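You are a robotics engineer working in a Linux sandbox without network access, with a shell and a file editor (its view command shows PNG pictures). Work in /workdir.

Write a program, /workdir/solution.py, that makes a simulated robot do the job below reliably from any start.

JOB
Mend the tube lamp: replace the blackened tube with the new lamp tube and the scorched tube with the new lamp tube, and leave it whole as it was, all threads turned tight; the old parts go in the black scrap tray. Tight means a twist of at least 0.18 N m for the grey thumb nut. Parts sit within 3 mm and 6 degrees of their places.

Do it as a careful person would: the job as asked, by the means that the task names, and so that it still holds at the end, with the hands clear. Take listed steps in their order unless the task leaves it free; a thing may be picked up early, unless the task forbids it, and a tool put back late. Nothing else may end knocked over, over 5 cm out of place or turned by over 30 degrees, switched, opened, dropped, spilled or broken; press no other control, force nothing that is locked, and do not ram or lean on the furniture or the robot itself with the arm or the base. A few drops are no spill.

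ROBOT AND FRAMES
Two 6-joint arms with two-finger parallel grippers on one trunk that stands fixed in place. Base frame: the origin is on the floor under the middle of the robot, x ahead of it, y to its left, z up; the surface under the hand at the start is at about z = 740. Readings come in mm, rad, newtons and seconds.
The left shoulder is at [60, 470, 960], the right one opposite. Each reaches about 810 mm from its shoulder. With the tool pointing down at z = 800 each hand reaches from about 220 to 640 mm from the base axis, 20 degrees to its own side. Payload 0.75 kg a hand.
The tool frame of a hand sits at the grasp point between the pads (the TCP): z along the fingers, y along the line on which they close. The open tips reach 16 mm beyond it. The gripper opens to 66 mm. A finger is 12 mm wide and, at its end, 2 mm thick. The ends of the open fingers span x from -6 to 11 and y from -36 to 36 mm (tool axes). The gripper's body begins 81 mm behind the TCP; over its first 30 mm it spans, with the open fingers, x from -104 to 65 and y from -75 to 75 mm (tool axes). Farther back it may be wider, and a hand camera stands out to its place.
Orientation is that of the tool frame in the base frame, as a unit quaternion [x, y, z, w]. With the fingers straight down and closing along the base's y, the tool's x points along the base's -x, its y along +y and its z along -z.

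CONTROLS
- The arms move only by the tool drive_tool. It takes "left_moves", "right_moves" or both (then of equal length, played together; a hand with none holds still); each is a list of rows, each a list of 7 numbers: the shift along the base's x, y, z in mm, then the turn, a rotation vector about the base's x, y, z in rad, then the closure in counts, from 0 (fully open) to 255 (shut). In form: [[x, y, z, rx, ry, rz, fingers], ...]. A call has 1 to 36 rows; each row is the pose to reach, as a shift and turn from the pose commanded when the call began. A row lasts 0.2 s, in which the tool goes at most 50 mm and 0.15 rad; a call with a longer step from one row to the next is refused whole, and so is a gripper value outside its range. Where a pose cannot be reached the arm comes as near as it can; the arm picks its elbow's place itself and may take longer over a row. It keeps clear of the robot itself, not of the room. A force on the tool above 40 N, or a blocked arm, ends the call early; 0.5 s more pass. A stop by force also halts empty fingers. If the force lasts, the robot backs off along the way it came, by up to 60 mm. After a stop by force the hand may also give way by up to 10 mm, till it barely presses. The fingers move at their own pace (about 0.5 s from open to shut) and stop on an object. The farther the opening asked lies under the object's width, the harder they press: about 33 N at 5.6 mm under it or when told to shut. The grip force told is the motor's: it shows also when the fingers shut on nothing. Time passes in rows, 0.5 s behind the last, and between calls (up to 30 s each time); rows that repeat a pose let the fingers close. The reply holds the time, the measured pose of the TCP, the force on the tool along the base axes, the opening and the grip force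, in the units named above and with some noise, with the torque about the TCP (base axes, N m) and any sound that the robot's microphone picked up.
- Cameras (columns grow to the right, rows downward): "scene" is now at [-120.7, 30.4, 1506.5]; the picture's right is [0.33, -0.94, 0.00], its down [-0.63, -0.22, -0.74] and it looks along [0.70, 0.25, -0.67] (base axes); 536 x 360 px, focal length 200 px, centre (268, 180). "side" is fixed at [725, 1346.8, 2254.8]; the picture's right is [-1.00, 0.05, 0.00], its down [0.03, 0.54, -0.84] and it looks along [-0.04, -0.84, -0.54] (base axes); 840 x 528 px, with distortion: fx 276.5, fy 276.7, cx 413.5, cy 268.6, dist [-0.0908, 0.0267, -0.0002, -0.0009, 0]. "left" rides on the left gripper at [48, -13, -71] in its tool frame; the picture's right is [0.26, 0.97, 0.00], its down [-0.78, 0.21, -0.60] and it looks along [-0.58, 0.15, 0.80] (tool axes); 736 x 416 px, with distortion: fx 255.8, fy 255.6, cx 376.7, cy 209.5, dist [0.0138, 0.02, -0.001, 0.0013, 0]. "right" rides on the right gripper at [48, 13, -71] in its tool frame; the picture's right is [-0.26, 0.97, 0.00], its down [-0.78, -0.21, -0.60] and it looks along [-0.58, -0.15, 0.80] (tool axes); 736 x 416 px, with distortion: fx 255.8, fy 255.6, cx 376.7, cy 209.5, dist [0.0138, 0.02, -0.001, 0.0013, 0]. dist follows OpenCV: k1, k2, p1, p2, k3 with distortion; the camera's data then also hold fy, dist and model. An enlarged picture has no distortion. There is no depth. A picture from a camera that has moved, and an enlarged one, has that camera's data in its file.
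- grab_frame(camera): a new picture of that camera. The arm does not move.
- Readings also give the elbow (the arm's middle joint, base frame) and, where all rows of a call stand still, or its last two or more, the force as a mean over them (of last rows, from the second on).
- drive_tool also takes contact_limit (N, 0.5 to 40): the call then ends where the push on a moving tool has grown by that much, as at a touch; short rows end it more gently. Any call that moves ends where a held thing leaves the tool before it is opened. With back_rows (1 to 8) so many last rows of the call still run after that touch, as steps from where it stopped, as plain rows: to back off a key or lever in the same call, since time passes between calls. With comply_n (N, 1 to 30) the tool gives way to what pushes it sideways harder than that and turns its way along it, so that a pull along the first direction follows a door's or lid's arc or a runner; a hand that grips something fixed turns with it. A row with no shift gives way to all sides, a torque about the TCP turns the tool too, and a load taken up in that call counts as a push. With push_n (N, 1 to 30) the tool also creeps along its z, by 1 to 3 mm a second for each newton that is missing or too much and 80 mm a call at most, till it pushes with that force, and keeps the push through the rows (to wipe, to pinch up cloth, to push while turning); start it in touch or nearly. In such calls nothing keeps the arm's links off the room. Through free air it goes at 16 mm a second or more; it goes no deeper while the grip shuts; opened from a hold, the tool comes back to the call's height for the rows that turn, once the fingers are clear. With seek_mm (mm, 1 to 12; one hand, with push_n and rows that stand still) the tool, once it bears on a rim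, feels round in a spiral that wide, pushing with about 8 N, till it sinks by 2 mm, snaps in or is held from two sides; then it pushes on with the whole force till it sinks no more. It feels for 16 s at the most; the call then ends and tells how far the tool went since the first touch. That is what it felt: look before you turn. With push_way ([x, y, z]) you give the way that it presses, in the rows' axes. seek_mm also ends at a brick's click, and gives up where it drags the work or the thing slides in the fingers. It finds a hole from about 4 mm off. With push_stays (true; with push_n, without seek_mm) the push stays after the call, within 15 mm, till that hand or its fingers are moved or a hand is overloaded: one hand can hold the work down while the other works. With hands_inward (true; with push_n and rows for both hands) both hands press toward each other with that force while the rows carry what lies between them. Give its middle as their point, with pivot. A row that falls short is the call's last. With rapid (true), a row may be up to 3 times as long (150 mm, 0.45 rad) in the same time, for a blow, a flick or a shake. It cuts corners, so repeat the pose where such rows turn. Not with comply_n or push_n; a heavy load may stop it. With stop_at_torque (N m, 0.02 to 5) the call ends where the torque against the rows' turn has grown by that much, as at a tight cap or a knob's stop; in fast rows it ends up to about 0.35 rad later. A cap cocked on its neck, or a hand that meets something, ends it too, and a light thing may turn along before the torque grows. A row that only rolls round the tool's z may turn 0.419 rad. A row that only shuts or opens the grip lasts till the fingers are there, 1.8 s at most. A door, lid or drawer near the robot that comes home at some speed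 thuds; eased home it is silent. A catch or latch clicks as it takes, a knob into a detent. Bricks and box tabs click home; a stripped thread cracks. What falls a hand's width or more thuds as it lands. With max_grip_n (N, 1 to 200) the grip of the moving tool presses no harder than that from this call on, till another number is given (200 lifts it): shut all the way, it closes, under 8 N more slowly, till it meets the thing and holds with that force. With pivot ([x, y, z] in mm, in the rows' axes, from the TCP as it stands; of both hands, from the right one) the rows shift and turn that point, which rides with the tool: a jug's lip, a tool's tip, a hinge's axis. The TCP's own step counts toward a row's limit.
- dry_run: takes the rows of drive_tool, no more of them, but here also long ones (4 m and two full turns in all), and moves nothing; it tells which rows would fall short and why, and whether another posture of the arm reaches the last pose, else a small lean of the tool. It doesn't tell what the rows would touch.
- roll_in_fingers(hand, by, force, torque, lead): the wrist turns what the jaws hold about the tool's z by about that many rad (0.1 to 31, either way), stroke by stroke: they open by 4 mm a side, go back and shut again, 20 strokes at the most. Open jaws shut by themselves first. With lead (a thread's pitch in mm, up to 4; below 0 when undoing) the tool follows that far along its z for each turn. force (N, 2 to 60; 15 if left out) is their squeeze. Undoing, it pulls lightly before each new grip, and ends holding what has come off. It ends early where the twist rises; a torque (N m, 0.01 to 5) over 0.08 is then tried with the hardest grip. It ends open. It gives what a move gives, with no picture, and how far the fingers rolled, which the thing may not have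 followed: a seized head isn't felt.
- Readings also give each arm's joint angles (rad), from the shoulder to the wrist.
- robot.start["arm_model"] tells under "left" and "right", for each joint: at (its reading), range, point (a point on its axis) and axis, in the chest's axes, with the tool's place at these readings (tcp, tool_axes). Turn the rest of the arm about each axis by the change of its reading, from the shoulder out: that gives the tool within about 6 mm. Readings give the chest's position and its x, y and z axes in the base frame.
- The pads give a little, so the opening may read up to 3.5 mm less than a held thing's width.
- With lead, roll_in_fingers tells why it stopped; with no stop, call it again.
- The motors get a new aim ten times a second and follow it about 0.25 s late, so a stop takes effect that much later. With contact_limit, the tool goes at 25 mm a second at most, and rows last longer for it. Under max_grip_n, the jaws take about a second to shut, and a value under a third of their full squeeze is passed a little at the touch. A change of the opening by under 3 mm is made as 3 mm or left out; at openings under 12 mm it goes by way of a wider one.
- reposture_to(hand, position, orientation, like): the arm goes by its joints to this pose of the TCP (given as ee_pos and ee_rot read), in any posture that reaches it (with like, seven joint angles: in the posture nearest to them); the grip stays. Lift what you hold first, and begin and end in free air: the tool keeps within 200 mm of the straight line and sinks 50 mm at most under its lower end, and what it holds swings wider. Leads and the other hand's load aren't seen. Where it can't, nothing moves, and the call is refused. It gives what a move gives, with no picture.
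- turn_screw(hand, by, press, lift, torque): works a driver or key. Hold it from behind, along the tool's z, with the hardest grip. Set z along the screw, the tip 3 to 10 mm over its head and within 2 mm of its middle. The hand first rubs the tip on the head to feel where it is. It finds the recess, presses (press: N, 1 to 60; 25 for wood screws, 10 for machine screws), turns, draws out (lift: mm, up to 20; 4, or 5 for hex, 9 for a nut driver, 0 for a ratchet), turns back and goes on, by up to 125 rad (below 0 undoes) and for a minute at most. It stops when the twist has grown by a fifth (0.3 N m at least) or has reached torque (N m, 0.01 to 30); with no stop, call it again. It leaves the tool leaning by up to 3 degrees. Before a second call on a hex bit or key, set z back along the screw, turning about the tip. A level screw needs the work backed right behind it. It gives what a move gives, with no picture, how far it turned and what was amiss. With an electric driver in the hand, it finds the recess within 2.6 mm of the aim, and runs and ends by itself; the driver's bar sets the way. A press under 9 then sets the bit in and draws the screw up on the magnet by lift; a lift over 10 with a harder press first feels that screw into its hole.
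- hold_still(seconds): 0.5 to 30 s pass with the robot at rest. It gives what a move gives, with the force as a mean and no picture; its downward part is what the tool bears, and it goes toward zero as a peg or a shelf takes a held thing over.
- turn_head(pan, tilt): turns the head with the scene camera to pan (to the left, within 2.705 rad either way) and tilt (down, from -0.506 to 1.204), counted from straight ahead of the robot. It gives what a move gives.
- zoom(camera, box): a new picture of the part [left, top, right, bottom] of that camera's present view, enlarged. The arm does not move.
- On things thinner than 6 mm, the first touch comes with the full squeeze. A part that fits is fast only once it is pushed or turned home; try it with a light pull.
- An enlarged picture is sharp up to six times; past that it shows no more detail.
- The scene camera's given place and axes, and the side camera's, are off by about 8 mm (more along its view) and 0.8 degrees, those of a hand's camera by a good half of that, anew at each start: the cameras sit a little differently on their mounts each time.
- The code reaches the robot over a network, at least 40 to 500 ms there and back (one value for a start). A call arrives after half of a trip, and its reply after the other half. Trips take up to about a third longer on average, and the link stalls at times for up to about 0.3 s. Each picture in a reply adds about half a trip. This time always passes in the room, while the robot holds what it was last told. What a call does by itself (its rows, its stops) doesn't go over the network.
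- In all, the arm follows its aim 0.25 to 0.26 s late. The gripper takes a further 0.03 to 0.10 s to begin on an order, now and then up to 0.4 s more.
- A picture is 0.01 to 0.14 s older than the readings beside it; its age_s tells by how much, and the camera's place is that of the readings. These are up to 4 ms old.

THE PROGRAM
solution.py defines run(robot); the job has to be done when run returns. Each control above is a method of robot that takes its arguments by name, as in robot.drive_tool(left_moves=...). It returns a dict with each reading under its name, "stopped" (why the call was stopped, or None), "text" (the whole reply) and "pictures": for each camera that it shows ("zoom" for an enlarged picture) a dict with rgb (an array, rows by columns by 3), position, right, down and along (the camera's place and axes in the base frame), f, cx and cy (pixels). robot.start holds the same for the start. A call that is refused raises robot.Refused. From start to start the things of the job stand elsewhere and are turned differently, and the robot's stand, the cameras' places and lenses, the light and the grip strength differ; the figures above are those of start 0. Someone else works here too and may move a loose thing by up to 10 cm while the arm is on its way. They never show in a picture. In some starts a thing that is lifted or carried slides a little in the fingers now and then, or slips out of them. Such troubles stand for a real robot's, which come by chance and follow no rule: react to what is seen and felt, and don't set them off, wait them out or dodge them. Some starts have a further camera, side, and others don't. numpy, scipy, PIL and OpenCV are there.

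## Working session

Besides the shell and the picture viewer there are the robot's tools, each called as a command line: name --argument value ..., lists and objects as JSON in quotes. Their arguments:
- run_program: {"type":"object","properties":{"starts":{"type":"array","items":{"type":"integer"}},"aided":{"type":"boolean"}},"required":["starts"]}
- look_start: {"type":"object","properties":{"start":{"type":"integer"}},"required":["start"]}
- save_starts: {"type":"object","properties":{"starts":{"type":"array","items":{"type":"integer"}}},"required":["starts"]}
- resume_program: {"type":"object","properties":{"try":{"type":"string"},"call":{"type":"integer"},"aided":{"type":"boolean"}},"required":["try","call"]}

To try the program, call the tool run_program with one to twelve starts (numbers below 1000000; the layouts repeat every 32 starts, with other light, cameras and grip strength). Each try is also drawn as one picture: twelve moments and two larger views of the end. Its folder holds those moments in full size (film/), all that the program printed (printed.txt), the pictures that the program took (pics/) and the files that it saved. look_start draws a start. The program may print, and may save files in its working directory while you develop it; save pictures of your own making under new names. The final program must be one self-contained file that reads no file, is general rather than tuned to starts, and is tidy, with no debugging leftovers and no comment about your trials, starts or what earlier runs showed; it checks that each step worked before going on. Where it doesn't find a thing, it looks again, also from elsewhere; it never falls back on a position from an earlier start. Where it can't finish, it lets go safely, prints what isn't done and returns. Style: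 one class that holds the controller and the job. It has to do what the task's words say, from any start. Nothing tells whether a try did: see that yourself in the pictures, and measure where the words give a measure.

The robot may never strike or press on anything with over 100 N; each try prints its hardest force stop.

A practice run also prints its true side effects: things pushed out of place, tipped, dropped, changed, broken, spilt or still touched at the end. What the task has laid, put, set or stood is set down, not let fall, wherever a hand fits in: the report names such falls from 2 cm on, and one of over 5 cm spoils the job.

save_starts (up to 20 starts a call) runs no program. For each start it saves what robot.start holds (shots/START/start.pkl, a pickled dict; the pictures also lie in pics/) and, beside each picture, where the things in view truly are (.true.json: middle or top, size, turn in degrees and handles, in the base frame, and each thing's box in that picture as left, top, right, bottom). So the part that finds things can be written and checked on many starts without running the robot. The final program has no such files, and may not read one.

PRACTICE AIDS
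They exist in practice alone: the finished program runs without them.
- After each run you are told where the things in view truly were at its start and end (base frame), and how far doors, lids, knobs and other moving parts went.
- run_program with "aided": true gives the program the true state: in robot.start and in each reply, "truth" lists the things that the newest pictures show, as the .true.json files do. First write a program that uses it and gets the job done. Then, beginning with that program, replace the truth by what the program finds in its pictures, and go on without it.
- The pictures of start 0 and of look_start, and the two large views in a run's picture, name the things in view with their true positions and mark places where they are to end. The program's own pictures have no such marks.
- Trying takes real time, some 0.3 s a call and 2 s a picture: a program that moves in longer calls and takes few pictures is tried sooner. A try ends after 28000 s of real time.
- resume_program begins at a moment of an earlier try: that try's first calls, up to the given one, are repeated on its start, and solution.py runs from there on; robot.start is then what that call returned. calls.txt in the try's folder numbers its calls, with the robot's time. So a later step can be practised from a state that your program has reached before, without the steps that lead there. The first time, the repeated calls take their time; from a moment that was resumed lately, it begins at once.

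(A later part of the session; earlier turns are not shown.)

```bash
cd /workdir; cat src/b_vision.py src/c_models.py
```

```text
# ---------------------------------------------------------------- edge models and pictures

def edge(points, along, faces, radius=0.0, kind="edge"):
    """Samples of one edge. kind: edge, seam (a dark line), rim (dark to its left) or outline (of a cylinder)."""
    points = np.array(points, float)
    spread = lambda value: np.broadcast_to(np.array(value, float), points.shape)
    fill = lambda value: np.full(len(points), value)
    return dict(points=points, along=spread(along), face1=spread(faces[0]), face2=spread(faces[-1]),
                radius=fill(float(radius)), seam=fill(kind == "seam"), rim=fill(kind == "rim"),
                outline=fill(kind == "outline"),
                pitch=fill(np.linalg.norm(np.diff(points, axis=0), axis=1).mean()))


def line(start, end, faces, count, **options):
    start, end = np.array(start, float), np.array(end, float)
    steps = (np.arange(count)[:, None] + 0.5) / count
    return edge(start + steps * (end - start), unit(end - start), faces, **options)


def ring(centre, radius, count, faces=(Z,)):
    angles = np.arange(count) * 2 * np.pi / count
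    radial = np.c_[np.cos(angles), np.sin(angles), 0 * angles]
    return edge(centre + radius * radial, np.cross(Z, radial), [radial if f is None else f for f in faces])


def model(edges, solids=(), centre=(0, 0, 0)):
    fields = {key: np.concatenate([e[key] for e in edges]) for key in edges[0]}
    return Record(solids=[np.array(s, float) for s in solids], centre=np.array(centre, float), **fields)


def hidden(points, eye, solids):
    sight = eye - points
    sight[abs(sight) < 1e-6] = 1e-6
    length = np.linalg.norm(sight, axis=1)
    result = np.zeros(len(points), bool)
    for low, high in solids:
        a, b = (low + 0.7 - points) / sight, (high - 0.7 - points) / sight
        enter, leave = np.minimum(a, b).max(1), np.maximum(a, b).min(1)
        result |= (leave > np.maximum(enter, 0)) & (enter < 1) & (leave * length > 1.5)
    return result


def seen_from(shape, eye):
    """The model's edge points as they appear from an eye, and which of them show."""
    sight = unit(eye - shape.points)
    a, b = (sight * shape.face1).sum(1), (sight * shape.face2).sum(1)
    outward = unit(np.cross(sight, shape.along))
    outward *= np.where(((shape.face1 + shape.face2) * outward).sum(1) < 0, -1, 1)[:, None]
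    shows = np.where(shape.radius != 0, (np.minimum(a, b) < 0.1) & (np.maximum(a, b) > -0.1),
                     np.maximum(a, b) > 0.08) | shape.outline
    points = shape.points + outward * shape.radius[:, None]
    return points, shows & ~hidden(points, eye, shape.solids)


def make_view(picture, pose):
    image = cv2.GaussianBlur(np.ascontiguousarray(picture["rgb"], np.uint8), (0, 0), 0.8)
    return Record(pose=pose, image=image, size=np.array(image.shape[1::-1]),
                  focal=np.array([picture["f"], picture.get("fy", picture["f"])], float),
                  centre=np.array([picture["cx"], picture["cy"]]) - 0.5,
                  lens=np.array(picture.get("dist", np.zeros(5)), float),
                  blocked=np.zeros(image.shape[:2], np.uint8))


def pixels(view, points):
    local = apply(inverse(view.pose), points)
    depth = np.maximum(local[..., 2], 2.0)
    x, y, k = local[..., 0] / depth, local[..., 1] / depth, view.lens
    r = np.minimum(x * x + y * y, 4)
    scale = 1 + r * (k[0] + r * k[1])
    return np.stack([x * scale + 2 * k[2] * x * y + k[3] * (r + 2 * x * x),
                     y * scale + k[2] * (r + 2 * y * y) + 2 * k[3] * x * y], -1) * view.focal + view.centre


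def in_picture(view, spots, margin=4):
    return ((spots > margin) & (spots < view.size - 1 - margin)).all(-1)


def is_clear(view, spots):
    cells = np.clip(spots, 0, view.size - 1).astype(int)
    return in_picture(view, spots) & (view.blocked[cells[..., 1], cells[..., 0]] == 0)


def block(view, points):
    """Mark what the convex hull of the points covers in a view."""
    spots = np.clip(pixels(view, points), -20000, 20000)
    cv2.fillConvexPoly(view.blocked, cv2.convexHull(spots.astype(np.int32)), 1)


def project(view, shape, pose):
    points, shows = seen_from(shape, apply(inverse(pose), view.pose[:3, 3]))
    world = apply(pose, points)
    depth = apply(inverse(view.pose), world)[:, 2]
    spots = pixels(view, world)
    tangent = pixels(view, world + shape.along @ pose[:3, :3].T) - spots
    length = np.linalg.norm(tangent, axis=1)
    index = np.flatnonzero(shows & (depth > 20) & (length * depth > 0.2 * view.focal[0]) & in_picture(view, spots))
    return Record(total=shows.sum(), points=points[index], spots=spots[index], seam=shape.seam[index], rim=shape.rim[index],
                  normal=unit(tangent[index])[:, ::-1] * [-1, 1], clear=is_clear(view, spots[index]),
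                  weight=np.minimum(1, length * shape.pitch / 5)[index])


def find_edges(view, samples, reach):
    """The four strongest edges across each sample: their places along its normal, and a belief in each."""
    steps = np.arange(-reach - 2, reach + 3)
    grid = (samples.spots[:, None] + steps[:, None] * samples.normal[:, None]).astype(np.float32)
    side = (samples.normal[:, None, ::-1] * [1, -1]).astype(np.float32)
    profile = np.mean([cv2.remap(view.image, grid + k * side, None, cv2.INTER_LINEAR, borderMode=cv2.BORDER_REPLICATE)
                       for k in (-3, -1.5, 0, 1.5, 3)], axis=0, dtype=np.float32)
    blocked = cv2.remap(view.blocked, grid, None, cv2.INTER_NEAREST, borderValue=1)[:, 2:-2]
    grey = np.pad(profile.mean(2), ((0, 0), (1, 1)), "edge")
    strength = np.where(samples.seam[:, None], np.minimum(grey[:, 4:], grey[:, :-4]) - grey[:, 2:-2],
                        np.linalg.norm(profile[:, 2:] - profile[:, :-2], axis=2) / 2)
    strength = np.where(samples.rim[:, None], grey[:, 3:-1] - grey[:, 1:-3] - 8, strength)
    a, b, c = strength[:, :-2], strength[:, 1:-1], strength[:, 2:]
    peaks = np.where((b >= a) & (b > c) & (b > 2) & (blocked == 0), b, 0) * samples.clear[:, None]
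    places = steps[2:-2] + 0.5 * (a - c) / np.minimum(a - 2 * b + c, -1e-6)
    best = np.argsort(-peaks, axis=1)[:, :4]
    peaks = np.take_along_axis(peaks, best, 1)
    samples.found = (samples.spots * samples.normal).sum(1)[:, None] + np.take_along_axis(places, best, 1)
    samples.belief = peaks / (peaks + 5)
    samples.washed_out = profile.min((1, 2)) > 240


def track(views, shape, guess, doubt, reaches=(14, 7, 4, 3), start=None):
    """Fit a model's pose to the edges in the views. doubt: mm and degrees along the model's axes.

    The result tells the share of the edges in view that match, and how much of the whole model they cover."""
    prior = np.diag(1 / np.r_[doubt[:3], np.radians(doubt[3:])] ** 2)
    pose = guess if start is None else start
    offset = about(-shape.centre, inverse(guess) @ pose)
    x = np.r_[offset[:3, 3], rotvec(offset)]
    for reach in reaches:
        used = [(view, project(view, shape, pose)) for view in views]
        used = [(view, s) for view, s in used if s.clear.sum() > 3]
        if not used:
            return Record(pose=guess, score=0.0, share=0.0, support=0.0, cover=0.0, spread=np.array(doubt))
        for view, s in used:
            find_edges(view, s, reach)
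        for blur in np.geomspace(reach * 0.6, max(reach * 0.22, 0.7), 5):
            matrix, pull = prior.copy(), -prior @ x
            for view, s in used:
                probes = s.points + np.vstack([np.zeros(3), 0.1 * np.eye(3)])[:, None]
                across = (pixels(view, apply(pose, probes)) * s.normal).sum(2)
                slope = (across[1:] - across[0]).T / 0.1
                s.rows = np.c_[slope, np.cross(s.points - shape.centre, slope)]
                s.miss = s.found - across[0][:, None]
                match = s.belief * np.exp(-0.5 * (s.miss / blur) ** 2)
                s.match = match / (match.sum(1)[:, None] + 0.15)
                weight = 0.3 * s.weight / blur ** 2
                matrix += s.rows.T @ (s.rows * (weight * s.match.sum(1))[:, None])
                pull += s.rows.T @ (weight * (s.match * s.miss).sum(1))
            x = x + np.linalg.solve(matrix, pull)
            pose = guess @ about(shape.centre, shift(*x[:3]) @ rotation(x[3:]))
    match = np.concatenate([s.match.max(1) for _, s in used])
    weight = np.concatenate([s.weight * s.clear * np.where(s.washed_out & (s.match.max(1) < 0.5), 0.25, 1) for _, s in used])
    support = weight @ (match > 0.5)
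    return Record(pose=pose, score=weight @ (1.5 * match - 0.5) - 0.5 * x @ prior @ x, support=support,
                  share=support / weight.sum(), cover=(match > 0.5).sum() / sum(s.total for _, s in used),
                  spread=np.sqrt(np.diag(np.linalg.inv(matrix))) * [1, 1, 1, 57.3, 57.3, 57.3])


def edge_maps(image, blocked, blur):
    """For eight directions, how much of an edge with that normal lies near each pixel."""
    gx, gy = cv2.Sobel(image, cv2.CV_32F, 1, 0) / 8, cv2.Sobel(image, cv2.CV_32F, 0, 1) / 8
    total = np.sqrt((gx ** 2 + gy ** 2).sum(2))
    maps = []
    for angle in np.arange(8) * np.pi / 8:
        part = np.linalg.norm(gx * np.float32(np.cos(angle)) + gy * np.float32(np.sin(angle)), axis=2)
        part = np.where((part > 0.93 * total) & (blocked == 0), part / (part + 6), 0).astype(np.float32)
        maps.append(cv2.GaussianBlur(cv2.dilate(part, np.ones((3, 3))), (0, 0), blur))
    return np.array(maps)


def direction_bins(normals):
    return np.round(np.arctan2(normals[:, 1], normals[:, 0]) / np.pi * 8).astype(int) % 8


def peaks_of(score, count, apart=9):
    rows, columns = np.nonzero(score == cv2.dilate(score, np.ones((apart, apart))))
    order = np.argsort(-score[rows, columns])[:count]
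    return list(zip(rows[order], columns[order]))


def locate(view, shape, guess, doubt, reach=30, swing=False):
    """Like track, but first slides the model over the picture by up to `reach` pixels.

    With swing, the camera's own turn is in doubt as well as the thing's place."""
    maps = np.pad(edge_maps(view.image, view.blocked, 2), ((0, 0), (reach, reach), (reach, reach)))
    eye, centre = view.pose[:3, 3], apply(guess, shape.centre)
    sight, leeway = unit(centre - eye), guess[:3, :3] * doubt[:3]
    slope = (pixels(view, centre + 0.01 * leeway.T) - pixels(view, centre)).T / 0.01
    gain = leeway @ np.linalg.pinv(slope)
    depth_step = sight * min(10, 1 / norm(np.linalg.solve(leeway, sight)))
    starts = []
    for nearer in (0, -1, 1):
        for spin in (0, -doubt[5], doubt[5]):
            base = shift(*nearer * depth_step) @ guess @ about(shape.centre, turn(Z, spin))
            s = project(view, shape, base)
            score = np.zeros((2 * reach + 1, 2 * reach + 1), np.float32)
            for (u, v), k, weight in zip(s.spots.astype(int) + reach, direction_bins(s.normal), s.weight):
                score += weight * maps[k, v - reach:v + reach + 1, u - reach:u + reach + 1]
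            for v, u in peaks_of(score, 3):
                slide = gain @ [u - reach, v - reach]
                starts.append((score[v, u], shift(*slide) @ base))
                if swing:
                    starts.append((score[v, u], about(eye, rotation(np.cross(sight, unit(centre + slide - eye)))) @ base))
    starts = [guess] + [pose for _, pose in sorted(starts, key=lambda start: -start[0])[:16 if swing else 8]]
    best = max((track([view], shape, guess, doubt, (8, 4, 3), start) for start in starts), key=lambda fit: fit.score)
    return max(best, track([view], shape, guess, doubt, start=best.pose), key=lambda fit: fit.score)


def top_view(view, height, low, high, cell):
    """The view laid on a level plane: the picture, and where it shows nothing."""
    xs, ys = np.meshgrid(np.arange(low[0], high[0], cell), np.arange(low[1], high[1], cell))
    points = np.dstack([xs, ys, np.full(xs.shape, height)])
    spots = pixels(view, points)
    steep = unit(view.pose[:3, 3] - points)[..., 2] > 0.5
    shown = is_clear(view, spots) & steep & (apply(inverse(view.pose), points)[..., 2] > 20)
    return cv2.remap(view.image, spots.astype(np.float32), None, cv2.INTER_LINEAR), (~shown).astype(np.uint8)


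def search(view, shape, low, high, yaws, cell, count, floor=TABLE):
    """Places where a model might stand on a floor, from a view laid on the plane of its top."""
    level = shape.centre[2]
    points, shows = seen_from(shape, shape.centre + 2000 * Z)
    shows &= (abs(points[:, 2] - level) < 10) & (abs(shape.along[:, 2]) < 0.5)
    margin = int(np.linalg.norm(points[shows, :2], axis=1).max() / cell) + 2
    image, blind = top_view(view, floor + level, np.array(low) - margin * cell, np.array(high) + margin * cell, cell)
    blind = cv2.dilate(blind, np.ones((3, 3)))
    maps = np.where(blind, np.float32(0.08), edge_maps(image, blind, 1.5))
    height, width = np.array(blind.shape) - 2 * margin
    scores = np.zeros((len(yaws), height, width), np.float32)
    for score, yaw in zip(scores, yaws):
        spots = np.round(apply(turn(Z, yaw), points[shows])[:, :2] / cell).astype(int) + margin
        bins = direction_bins(apply(turn(Z, yaw + 90), shape.along[shows]))
        for (u, v), k, pitch in zip(spots, bins, shape.pitch[shows]):
            score += np.float32(pitch) * maps[k, v:v + height, u:u + width]
    return [shift(low[0] + u * cell, low[1] + v * cell, floor) @ turn(Z, yaws[scores[:, v, u].argmax()])
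            for v, u in peaks_of(scores.max(0), count, 5)]


def tint(colours):
    """Redness and yellowness, whatever the brightness."""
    return -np.diff(np.log(np.asarray(colours) + 8.0), axis=-1)


def wood_likeness(views, lamp):
    """For one camera's views laid on the table: near 1 where they show wood, less elsewhere, nan where blind."""
    label = apply(lamp, [[s * 115, y, FLANGE] for s in SIDES for y in (105, 120, 135)])
    white = np.median(tint(np.concatenate([sample(view, label) for view in views] + [[[200] * 3]])), axis=0)
    tints = []
    for view in views:
        view = Record(**{**vars(view), "blocked": view.blocked.copy()})
        block(view, apply(lamp, corners(*LAMP_BOX)))
        image, blind = top_view(view, TABLE, MAP_LOW, MAP_HIGH, MAP_CELL)
        tints.append(np.where((blind | (image.min(2) > 215))[..., None], np.nan, tint(image) - white).astype(np.float32))
    tints = np.array(tints)
    middle = tints[:, (abs(MAP_POINTS[..., :2] - [450, 150]) < [150, 500]).all(2)].reshape(-1, 2)
    wood = np.median(middle[middle[:, 1] > np.nanmedian(middle[:, 1])], axis=0)
    return (tints @ wood - abs(tints @ [wood[1], -wood[0]])) / (wood @ wood)


def sample(view, points):
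    spots = pixels(view, points)
    cells = spots[is_clear(view, spots)].round().astype(int)
    return view.image[cells[:, 1], cells[:, 0]]


# ---------------------------------------------------------------- the things

SIDES = (-1, 1)
STUD_X, FLANGE, STUD_TOP = 122.0, 108.0, 119.0
NUT_RADIUS, NUT_HEIGHT = 12.6, 14.0
SLOTS = [shift(x, 60, 22) for x in (-29, 29)]
SOCKETS = [shift(x, 85, 66) for x in (-75, -25, 25, 75)]
LAMP_BOX = (-135, -87, 0), (135, 153, 118)
HOOD_BOX = (-133, -85, 88.5), (133, 85, 134)
REFLECTOR_BOX = (-113, -75, 58), (113, 75, 100)
TRAY_BOX = (-66, -105, 0), (66, 105, 29)
TUBE_BOX = (-16, -140, -10), (16, 13, 10)
NUT_BOX = (-13, -13, 0), (13, 13, 14)
P = dict(cw=64.0, cl=104.0, ch=29.0, ci=0.5, hw=132.3, hd=83.7, fx=110.0, arch=7.6, lip=89.0, hx=39.5, hy=9.1, hz=134.0, hr=4.0, rz=108.3, ry=149.1, rx=130.6,
         lx=100.2, l0=96.2, l1=141.2, wo=132.0, wi=113.6, wf=84.0, wz=87.7, bi=76.7, bz=88.5, li=108.0, lz=84.0,
         bw=16.0, bh=10.0, bl=24.0, br=3.0, gx=7.2, gr=6.0, gl=140.0, pw=6.6, ph=5.4, pl=13.0, tz=66.0, ty=85.0, t1=25.0, t2=75.0,
         fw=112.8, fd=74.6, fz=85.6, fhx=25.0, fhy=4.0, fhz=100.0, sw=105.0, sz=58.0, holer=3.2, nr=12.6, nh=3.3)


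def finger_model(width):
    edges = []
    for s in SIDES:
        inner = width / 2
        edges += [line([-1.4, s * (inner + 0.4), 12], [-21.6, s * (inner + 5.9), -44], [Z], 30, kind="outline"),
                  line([10, s * (inner + 2.8), 14.2], [16.4, s * (inner + 16), -17], [Z], 24, kind="outline"),
                  line([1.4, s * inner, 15.95], [8.2, s * inner, 15.95], [Z], 8, kind="outline")]
    return model(edges)


def finger_hulls(width):
    blade = [[-1, -0.7, 17], [10.5, -0.7, 17], [10.5, 3, 17], [17, 16, -14], [20, 22, -35], [19, 4.5, -35],
             [-29, 6, -58], [-29, 20, -58]]
    root = [[18, 5, -30], [18, 28, -30], [25, 5, -38], [25, 28, -38], [27, 6, -50], [27, 32, -50],
            [22, 7, -62], [26, 45, -64], [-29, 7, -62], [-29, 45, -62]]
    return [(np.array(hull) + width / 2 * Y) * [1, s, 1] for s in SIDES for hull in (blade, root)]


def hood_edges(p=P):
    g = Record(**p)
    across = np.linspace(-0.97, 0.97, 40)
    edges = []
    for s in SIDES:
        edges += [line([s * g.hw, -g.hd, FLANGE], [s * g.hw, g.hd, FLANGE], [Z, s * X], 30),
                  line([s * g.hw, -g.hd, g.lip], [s * g.hw, g.hd, g.lip], [s * X], 20),
                  line([s * g.fx, -g.hd, FLANGE], [s * g.fx, g.hd, FLANGE], [Z], 24, kind="seam"),
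                  line([-g.hx + 3, s * (g.hy - g.hr), g.hz - g.hr], [g.hx - 3, s * (g.hy - g.hr), g.hz - g.hr], [Z, s * Y], 14, radius=g.hr),
                  line([s * (g.hx - g.hr), -g.hy + 2, g.hz - g.hr], [s * (g.hx - g.hr), g.hy - 2, g.hz - g.hr], [Z, s * X], 4, radius=g.hr),
                  edge(np.c_[across * g.fx, 0 * across + s * g.hd, FLANGE + g.arch * (1 - across ** 2)], X, [Z, s * Y]),
                  line([-g.hw, s * g.hd, g.lip], [g.hw, s * g.hd, g.lip], [s * Y], 40)]
        edges += [line([s * g.fx, t * g.hd, FLANGE], [s * g.hw, t * g.hd, FLANGE], [Z, t * Y], 5) for t in SIDES]
    solids = [([-g.hw, -g.hd, g.lip], [g.hw, g.hd, FLANGE]), ([-g.hx, -g.hy, 110], [g.hx, g.hy, g.hz - 1]),
              ([-70, -g.hd, 100], [70, g.hd, FLANGE + 0.7 * g.arch])]
    return edges, solids


def rear_edges(p=P):
    g = Record(**p)
    edges = [line([-g.rx + 3, g.ry - 2, g.rz - 2], [g.rx - 3, g.ry - 2, g.rz - 2], [Z, Y], 40, radius=2)]
    edges += [line([-g.lx, y, g.rz], [g.lx, y, g.rz], [Z], 30) for y in (g.l0, g.l1)]
    for s in SIDES:
        edges += [line([s * (g.rx - 2), g.hd + 3, g.rz - 2], [s * (g.rx - 2), g.ry - 3, g.rz - 2], [Z, s * X], 12, radius=2),
                  line([s * g.lx, g.l0, g.rz], [s * g.lx, g.l1, g.rz], [Z], 8)]
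    return edges, [([-g.rx, g.hd - 1, 0], [g.rx, g.ry, g.rz])]


def closed_lamp(p=P):
    (hood, hood_solids), (rear, rear_solids) = hood_edges(p), rear_edges(p)
    return model(hood + rear, hood_solids + rear_solids, (0, 0, FLANGE))


def frame_edges(p=P):
    g = Record(**p)
    edges = [line([-g.wo, -g.wf, g.wz], [g.wo, -g.wf, g.wz], [Z, -Y], 40),
             line([-105, -g.bi, g.bz], [105, -g.bi, g.bz], [Z, Y], 34)]
    solids = [([-g.wo, -g.wf, 80], [g.wo, -g.bi, g.bz])]
    for s in SIDES:
        edges += [line([s * g.wo, -g.wf, g.wz], [s * g.wo, 84, g.wz], [Z, s * X], 30),
                  line([s * g.wi, -75, g.wz], [s * g.wi, 80, g.wz], [Z, -s * X], 30)]
        edges += [line([s * STUD_X, 0, g.wz + 4], [s * STUD_X, 0, STUD_TOP - 1], [face], 6, radius=3 * t, kind="outline")
                  for t in SIDES for face in [0 * Z]]
        solids.append(np.sort([[s * g.wi, -g.wf, 0], [s * g.wo, 84, g.wz]], 0))
    return edges, solids


def box_edges(low, high, radius=0.0, pitch=3.0):
    """The twelve edges of a box, rounded by a radius."""
    middle, half = (np.array(low) + high) / 2, (np.array(high) - low) / 2 - radius
    edges = []
    for along, a, b in ((X, Y, Z), (Y, Z, X), (Z, X, Y)):
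        count = max(3, int(2 * round(half @ along) / pitch))
        for s in SIDES:
            for t in SIDES:
                edges.append(line(middle + half * (s * a + t * b - along), middle + half * (s * a + t * b + along),
                                  [s * a, t * b], count, radius=radius))
    return edges


def tube_edges(p=P, with_plug=False):
    """The tube, with the origin where its plug leaves its base and the plug along y."""
    g = Record(**p)
    base, plug = ([-g.bw, -g.bl, -g.bh], [g.bw, 0, g.bh]), ([-g.pw, 0, -g.ph], [g.pw, g.pl, g.ph])
    edges = box_edges(*base, radius=g.br, pitch=2.7) + box_edges(*plug, pitch=2.7) * with_plug
    for s in SIDES:
        edges += [line([s * g.gx, -g.bl - 2, 0], [s * g.gx, 5 - g.gl, 0], [0 * Z], 24, radius=t * g.gr, kind="outline") for t in SIDES]
        edges.append(line([s * g.gx - 3, 3 - g.gl, 0], [s * g.gx + 3, 3 - g.gl, 0], [-Y], 3, radius=3, kind="outline"))
    glass = [([s * g.gx - 4.6, 2 - g.gl, -4.6], [s * g.gx + 4.6, -g.bl, 4.6]) for s in SIDES]
    return edges, [base, plug, *glass]


def tube_model(with_plug=True):
    return model(*tube_edges(with_plug=with_plug), (0, -12, 0))


def moved(edges, solids, offset):
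    return [{**e, "points": e["points"] + offset} for e in edges], [np.array(s) + offset for s in solids]


def reflector_edges(p=P):
    g = Record(**p)
    handle = [-g.fhx, -g.fhy, g.fz], [g.fhx, g.fhy, g.fhz]
    edges = box_edges(*handle)
    for s in SIDES:
        edges += [line([s * g.fw, -g.fd, g.fz], [s * g.fw, g.fd, g.fz], [Z], 30),
                  line([-g.fw, s * g.fd, g.fz], [g.fw, s * g.fd, g.fz], [Z], 44)]
    return edges, [handle]


def reflector_model():
    return model(*reflector_edges(), (0, 0, 86))


def open_lamp(sockets=(), reflector=False):
    """The lamp without its hood, with its reflector or with tubes in the given sockets."""
    parts = [frame_edges(), rear_edges(), *[moved(*tube_edges(), SOCKETS[k][:3, 3]) for k in sockets]]
    parts += [reflector_edges()] if reflector else []
    return model(sum((edges for edges, _ in parts), []), sum((solids for _, solids in parts), []), (0, 20, 88))


def hood_model(p=P):
    edges, solids = hood_edges(p)
    return model(edges + [ring([s * STUD_X, 0, FLANGE], p["holer"], 10) for s in SIDES], solids, (0, 0, FLANGE))


def nut_model(p=P):
    return model([ring(NUT_HEIGHT * Z, p["nr"], 32), ring(NUT_HEIGHT * Z, p["nh"], 10)], centre=(0, 0, NUT_HEIGHT))


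def scrap_model(p=P):
    edges = []
    for out, half, length in ((X, p["cw"], p["cl"]), (Y, p["cl"], p["cw"])):
        for way in (-out, out):
            along = (length - 10) * np.cross(Z, way)
            for middle, face in ((half * way + p["ch"] * Z, 0.15 * Z - way), ((half - p["ci"]) * way, way)):
                edges.append(line(middle - along, middle + along, [face], round(length / 20) * 8, kind="rim"))
    return model(edges, centre=(0, 0, 29))


def stock_model():
    """The blue tray with the new tubes in it."""
    edges, solids = [], []
    for across, along, half, length in ((X, Y, 65, 90), (Y, X, 100, 55)):
        for out in (-across, across):
            for inset, z, faces in ((0, 11.5, [Z, out]), (3, 11.5, [Z, -out]), (2, 0, [out])):
                middle = (half - inset) * out + z * Z
                edges.append(line(middle - length * along, middle + length * along, faces, length // 3 + 3))
    for slot in SLOTS:
        tube, tube_solids = moved(*tube_edges(with_plug=True), slot[:3, 3])
        edges, solids = edges + tube, solids + tube_solids
    return model(edges, solids, (0, 0, 20))
```

```bash
cd /workdir; cat src/d_ctl.py
```

```text
# ---------------------------------------------------------------- the controller and the job

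OPEN = 66.0
TIGHT = 0.28
BASE_WIDTH, GLASS_WIDTH = 30.8, 25.5
CARRY_LEVEL = 935.0
STANDING = (6, 6, 2.5, 0.5, 0.5, 2)
HANDOVER = shift(370, 0, 1080) @ turn(Y, 10) @ turn(X, -90)
BASE_GRIP = pinch([0, -12, -7], 90, 25)
GLASS_GRIP = turn(Y, 180) @ pinch([0, -65, -6], 90, 20)
DROOP = shift(y=-3) @ turn(X, 3.5)
NUT_GRIP = pinch([0, 0, 3], 0)
LEANS = (0, 10, -10, 20, -20, 30)
NUDGES = [(0, 0, 0), (0, 0, 0), (1.5, 0, 0), (-1.5, 0, 0), (0, 1.5, 0), (0, -1.5, 0), (3, 0, 0), (-3, 0, 0)]


def make_thing(name, shape, box, pose, **handling):
    """level: the height at which its frame rests; floors: where else it may land, over the table; swing: how far
    it may turn unseen. handling: grips, width, squeeze, slip (in the fingers) and so on."""
    return Record(**{"name": name, "shape": shape, "box": box, "pose": pose, "level": pose[2, 3], "floors": (),
                     "swing": 60, "tilts": (0,), "doubt": STANDING, "mounted": False, "socket": None, **handling})


def resting(thing):
    return shift(*thing.pose[:2, 3], thing.level) @ turn(Z, yaw_of(thing.pose))


class Mender:
    def __init__(self, robot):
        self.robot = robot
        self.reading = robot.start
        self.left, self.right = self.make_arm("left", -1), self.make_arm("right", 1)
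        self.arms = [self.left, self.right]
        self.lamp = self.hood = self.reflector = self.stock = self.scrap = None
        self.loose = []
        self.views = []
        self.replies = ""
        self.tries = 0

    def make_arm(self, name, sign):
        arm = Record(name=name, sign=sign, shoulder=np.array([60.0, -470.0 * sign, 960.0]), opening=OPEN,
                     thing=None, held=None, synced=False, driven=np.zeros(6, bool),
                     offsets=np.zeros(6), way=np.zeros(6), give=np.zeros(6), bias=np.zeros((2, 6)))
        picture = self.robot.start["pictures"].get(name) or self.robot.grab_frame(camera=name)["pictures"][name]
        camera = shift(*picture["position"])
        camera[:3, :3] = Rotation.from_matrix(np.c_[picture["right"], picture["down"], picture["along"]]).as_matrix()
        arm.camera = inverse(self.read_pose(arm)) @ camera
        arm.command = self.joints(arm)
        return arm

    # ---- readings

    def call(self, control, **arguments):
        try:
            self.reading = getattr(self.robot, control)(**arguments)
        except self.robot.Refused as refusal:
            raise InterruptedError(f"the robot refused {control} ({refusal})") from refusal
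        self.replies += self.reading["text"]
        return self.reading

    def read_pose(self, arm):
        pose = shift(*self.reading[arm.name + "_ee_pos"])
        pose[:3, :3] = Rotation.from_quat(self.reading[arm.name + "_ee_rot"]).as_matrix()
        return pose

    def joints(self, arm):
        """The joints' readings, made finer with the TCP's."""
        q = np.array(self.reading[arm.name + "_joint angles"])[JOINTS]
        slope = jacobian(arm, q)[:3]
        rest = self.reading[arm.name + "_ee_pos"] - forward(arm, q)[:3, 3]
        return q + slope.T @ np.linalg.solve(slope @ slope.T + 4e4 * np.eye(3), rest)

    def width(self, arm):
        return self.reading[arm.name + "_gripper_width"]

    def tool(self, arm):
        """The tool's true pose, as far as the joints' offsets are known."""
        return forward(arm, self.joints(arm) + arm.offsets)

    def margin(self, arm, poses):
        """How far the arm stays from its limits (rad, or 100 mm of its reach) at a pose or at each of a stack."""
        q = solve(arm, poses) - arm.offsets
        wrist = np.linalg.norm(poses[..., :3, 3] - WRIST * poses[..., :3, 2] - arm.shoulder, axis=-1)
        return np.minimum(np.minimum(q - JOINT_LOW, JOINT_HIGH - q).min(-1), (REACH - wrist) / 100)

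    def lifted_margin(self, arm, poses, lift=50):
        return np.minimum(self.margin(arm, poses), self.margin(arm, shift(z=lift) @ poses))

    # ---- motion

    def lag(self, arm, q, way):
        """How far each joint comes to rest from its command after moving the given way."""
        load = gravity(q)
        sag = [0.0005, 0.001, 0.007, 0, 0.0005, 0] + load * [0, 0.048, 0, 0, 0.015, 0]
        friction = [0.0025, 0.002, 0.004, 0.0025, 0.004, 0.0035] + abs(load) * [0, 0.03, 0.011, 0, 0, 0]
        return sag - way * friction + (arm.bias[0] * (1 - way) + arm.bias[1] * (1 + way)) / 2

    def commands(self, arm, path, force=(0, 0, 0)):
        """Joint commands that lead the joints along a path in spite of sag and friction, and end with a push."""
        anchor = self.joints(arm)
        lag = anchor - arm.command + arm.give
        give = jacobian(arm, path[-1])[:3].T @ force / 1000 / STIFFNESS
        arm.driven = np.zeros(6, bool)
        result = []
        for q, share in zip(path, ease(len(path))):
            moved = abs(q - anchor) > 0.0012
            arm.way = np.where(moved, np.sign(q - anchor), arm.way)
            arm.driven |= moved
            lag = np.where(moved, self.lag(arm, q, arm.way), lag)
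            anchor = np.where(moved, q, anchor)
            result.append(q - lag + arm.give + share * (give - arm.give))
        arm.give = give
        return result

    def send(self, arm, commands, openings=None, **options):
        openings = [arm.opening] * len(commands) if openings is None else openings
        rows = []
        last = arm.command
        for q, opening in zip(commands, openings):
            step = difference(forward(arm, q), forward(arm, last))
            parts = int(max(norm(step[:3]) / 45, norm(step[3:]) / (0.42 if options.get("rapid") else 0.14))) + 1
            rows += [(last + (q - last) * (k + 1) / parts, opening) for k in range(parts)]
            last = q
        for first in range(0, len(rows), 36):
            origin, moves, spin = forward(arm, arm.command), [], np.zeros(3)
            for q, opening in rows[first:first + 36]:
                step = difference(forward(arm, q), origin)
                if norm(step[3:]) > 1 and step[3:] @ spin < 0:
                    step[3:] -= 2 * np.pi * unit(step[3:])
                spin = step[3:]
                moves.append([*map(float, step), float(np.clip(255 * (1 - opening / OPEN), 0, 255))])
            stopped = self.call("drive_tool", **{arm.name + "_moves": moves}, **options)["stopped"]
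            arm.command, arm.opening = q, opening
            for each in self.arms if stopped else ():
                each.command, each.give, each.synced = self.joints(each), np.zeros(6), False
            self.check_hold(arm)
            if stopped:
                raise InterruptedError(f"the {arm.name} arm was stopped")

    def check_path(self, arm, path):
        """Raise InterruptedError if a joint path would bring the hand up against the other one."""
        gaps = hand_gaps([forward(arm, q + arm.offsets) for q in path], [self.tool(self.arms[arm is self.left])])
        if gaps.min() < 35: print("      gap", gaps.min().round())  #D
        if gaps.min() < min(14, gaps[0] - 3):
            raise InterruptedError("the hands are in each other's way")

    def check_hold(self, arm):
        """Raise InterruptedError if what the hand carried has left it."""
        thing = arm.thing
        if thing and self.width(arm) < thing.width - 5:
            thing.pose, arm.thing = self.tool(arm) @ arm.held, None
            raise InterruptedError(f"the {thing.name} slipped out of the fingers")

    def route(self, arm, start, goal, speed, spin):
        """Joint angles along a straight line, with the wrist turning the way that its limits allow."""
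        q0, q1 = start + arm.offsets, solve(arm, goal)
        origin = forward(arm, q0)[:3, 3]
        count = int(np.ceil(5 * max(norm(goal[:3, 3] - origin) / speed, abs(q1 - q0)[[0, 3, 5]].max() / spin,
                                    norm(difference(goal, forward(arm, q0))[3:]) / spin))) + 2
        path = []
        for share in ease(count):
            pose = forward(arm, q0 + share * (q1 - q0))
            pose[:3, 3] = origin + share * (goal[:3, 3] - origin)
            path.append(solve(arm, pose) - arm.offsets)
        return path

    def move(self, arm, *goals, speed=140, spin=0.45, free=True, force=(0, 0, 0), **options):
        path = [self.joints(arm)]
        for goal in goals:
            path += self.route(arm, path[-1], goal, speed, spin)
        self.check_path(arm, path)
        self.send(arm, self.commands(arm, path[1:], force), **options)
        self.note(arm, path[-1], free)  #D
        if free:
            error = np.clip(self.joints(arm) - path[-1], -0.012, 0.012)
            for k, way in enumerate(SIDES):
                arm.bias[k] += 0.15 * error * (arm.driven & (arm.way == way))

    def settle(self, arm, goal, within=0.8, tries=4):
        for _ in range(tries):
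            error = difference(goal, self.tool(arm))
            if norm(error[:3]) < within and norm(error[3:]) < 0.012:
                break
            self.move(arm, goal, speed=30)

    def jump(self, arm, goal):
        """Go by the joints through free air; this also makes the command known."""
        q = solve(arm, goal) - arm.offsets
        command = self.commands(arm, [q])[0]
        pose = forward(arm, command)
        self.call("reposture_to", hand=arm.name, position=pose[:3, 3].tolist(),
                  orientation=Rotation.from_matrix(pose[:3, :3]).as_quat().tolist(),
                  like=np.insert(command, 2, 0).tolist())
        arm.command, arm.synced = command, True
        self.note(arm, q, "jump")  #D
        self.check_hold(arm)

    def travel(self, arm, goal):
        """Go to a goal by way of a level that clears everything on the table."""
        here = self.tool(arm)
        raised = [within_reach(arm, shift(z=max(CARRY_LEVEL - pose[2, 3], 0)) @ pose) for pose in (here, goal)]
        if not arm.synced:
            self.move(arm, raised[0])
            self.jump(arm, self.tool(arm))
        elif norm(goal[:2, 3] - here[:2, 3]) < 25 and norm(difference(goal, here)[3:]) < 0.3:
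            raised = []
        self.move(arm, *[pose for pose in raised if pose[2, 3] < CARRY_LEVEL + 1], within_reach(arm, goal))

    def play(self, arm, *parts, **options):
        """One call made of joint paths, of poses to go to slowly and of openings for the fingers."""
        path, openings, opening = [self.joints(arm)], [], arm.opening
        for part in parts:
            if np.isscalar(part):
                part, opening = path[-1:] * 2, part
            elif isinstance(part, np.ndarray):
                part = self.route(arm, path[-1], part, 40, 0.45)
            path += part
            openings += [opening] * len(part)
        self.send(arm, self.commands(arm, path[1:]), openings, **options)

    def press(self, arm, force):
        """Make the hand push with a force on what it touches, whatever it pushed with before."""
        q = self.joints(arm)
        slope = jacobian(arm, q)
        arm.way = np.clip(np.linalg.solve(slope, np.r_[unit(force), 0, 0, 0]) / 0.0003, -1, 1)
        arm.give = slope[:3].T @ force / 1000 / STIFFNESS
        goal = q - self.lag(arm, q, arm.way) + arm.give
        self.send(arm, [arm.command + share * (goal - arm.command) for share in ease(4)])

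    def relax(self, arm):
        self.press(arm, np.zeros(3))

    def shove(self, arm, goal, beyond, force):
        """One brisk push: the hand is sent beyond a goal for a moment, and ends pushing there with a force."""
        far, near = (solve(arm, pose) - arm.offsets for pose in (shift(*beyond) @ goal, goal))
        command = self.commands(arm, [far], force)[0]
        self.send(arm, [command] + [command + near - far] * 2)

    def twist(self, arm):
        """The torque, in N m, that holds the wrist back from where it was told to roll."""
        q = self.joints(arm)
        return (STIFFNESS * arm.way * (arm.command + self.lag(arm, q, arm.way) - q))[5]

    def grip(self, arm, opening, force=None):
        options = {} if force is None else {"max_grip_n": force}
        self.send(arm, [arm.command] * 2, [opening] * 2, **options)
        return self.width(arm)

    def park(self, arm):
        self.travel(arm, hand([290, -560 * arm.sign, 1060], 0))

    # ---- seeing

    def look(self, arm, masked=True):
        picture = self.robot.grab_frame(camera=arm.name)["pictures"][arm.name]
        tool = self.tool(arm)
        view = make_view(picture, tool @ arm.camera)
        view.arm, view.q, view.tool, view.width = arm, self.joints(arm), tool, self.width(arm)
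        view.picture = picture  #D
        if masked:
            self.mask_fingers(view)
        return view

    def mask_fingers(self, view):
        for hull in finger_hulls(view.width):
            block(view, apply(view.tool, hull))

    def calibrate_camera(self, arm, views):
        """Find how the camera sits on the hand from the edges of the open fingers."""
        shape = finger_model(views[0].width)
        for view in views:
            view.pose = arm.camera
        starts = [locate(view, shape, np.eye(4), (4, 4, 4, 0.6, 0.6, 0.6), 25).pose for view in views[:3]]
        fit = max((track(views, shape, start, (4, 4, 4, 0.5, 0.5, 0.5), (6, 4, 3)) for start in starts),
                  key=lambda f: f.score)
        arm.camera = inverse(fit.pose) @ arm.camera
        print(arm.name, "camera", arm.camera[:3, 3], fit.share)  #D
        for view in views:
            view.pose = view.tool @ arm.camera
            self.mask_fingers(view)

    def calibrate_joints(self, fixes):
        """Fit the joints' offsets and the lamp's place to sightings of the lamp."""
        def residuals(x):
            lamp, offsets = on_table(*x[12:]), {"left": x[:6], "right": x[6:12]}
            rows = [x[:12] / 0.06]
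            for arm, q, relative in fixes:
                error = difference(lamp @ shift(z=FLANGE), forward(arm, q + offsets[arm.name]) @ relative @ shift(z=FLANGE))
                rows.append(np.r_[error[:3] / 1.5, error[3:] / 0.005])
            return np.concatenate(rows)
        start = np.r_[self.left.offsets, self.right.offsets, self.lamp.pose[:2, 3], yaw_of(self.lamp.pose)]
        x = least_squares(residuals, least_squares(residuals, start, loss="soft_l1").x, loss="cauchy", f_scale=2).x
        self.left.offsets, self.right.offsets, self.lamp.pose = x[:6], x[6:12], on_table(*x[12:])

    def viewpoints(self, arm, target, count, distances, floor):
        """Well spread tool poses from which the camera sees a point from above, clear of the fingers."""
        random = np.random.default_rng(0)
        sight = unit(np.array([-0.3, -0.13 * arm.sign, 0.93]))
        across = unit(np.cross(target - arm.shoulder, Z))
        poses = []
        for lean in (20, 35, 50, 65):
            for _ in range(600):
                pose = (turn(across, random.uniform(-10, lean)) @ turn(np.cross(across, Z), random.uniform(-15, 15))
                        @ hand([0, 0, 0], random.uniform(-160, 160)))
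                line_of_sight = pose[:3, :3] @ sight
                pose[:3, 3] = target - random.uniform(*distances) * line_of_sight - apply(pose, arm.camera[:3, 3])
                if line_of_sight[2] < -0.55 and pose[2, 3] > floor and pose[0, 3] > 200 and self.margin(arm, pose) > 0.08:
                    poses.append(pose)
            if len(poses) > 80:
                break
        if not poses:
            return []
        angles = np.array([solve(arm, pose) for pose in poses]) * [2, 2, 1.5, 1, 1, 0.5]
        chosen = [int(np.linalg.norm(angles - angles.mean(0), axis=1).argmin())]
        while len(chosen) < min(count, len(poses)):
            chosen.append(int(np.linalg.norm(angles[:, None] - angles[chosen], axis=2).min(1).argmax()))
        return [poses[k] for k in sorted(chosen, key=lambda k: angles[k, 5])]

    def aimed(self, arm, target, distance):
        """A tool pose from which the camera sees a point between the fingers, from as high above as it can."""
        sight = unit(np.array([-0.36, -0.13 * arm.sign, 0.92]))
        outward = np.degrees(np.arctan2(*(target - arm.shoulder)[1::-1]))
        for lean in range(-20, 60, 5):
            pose = hand([0, 0, 0], outward, lean)
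            pose[:3, 3] = target - apply(pose, arm.camera[:3, 3] + distance * sight)
            if self.margin(arm, pose) > 0.1:
                return pose
        return None

    def overlook(self, arm, targets):
        poses = [self.aimed(arm, np.array([*target, TABLE + 50]), 460) for target in targets]
        views = []
        for pose in poses:
            if pose is not None and pose[2, 3] > 980:
                self.jump(arm, pose)
                views.append(self.look(arm, masked=False))
        self.park(arm)
        return views
```

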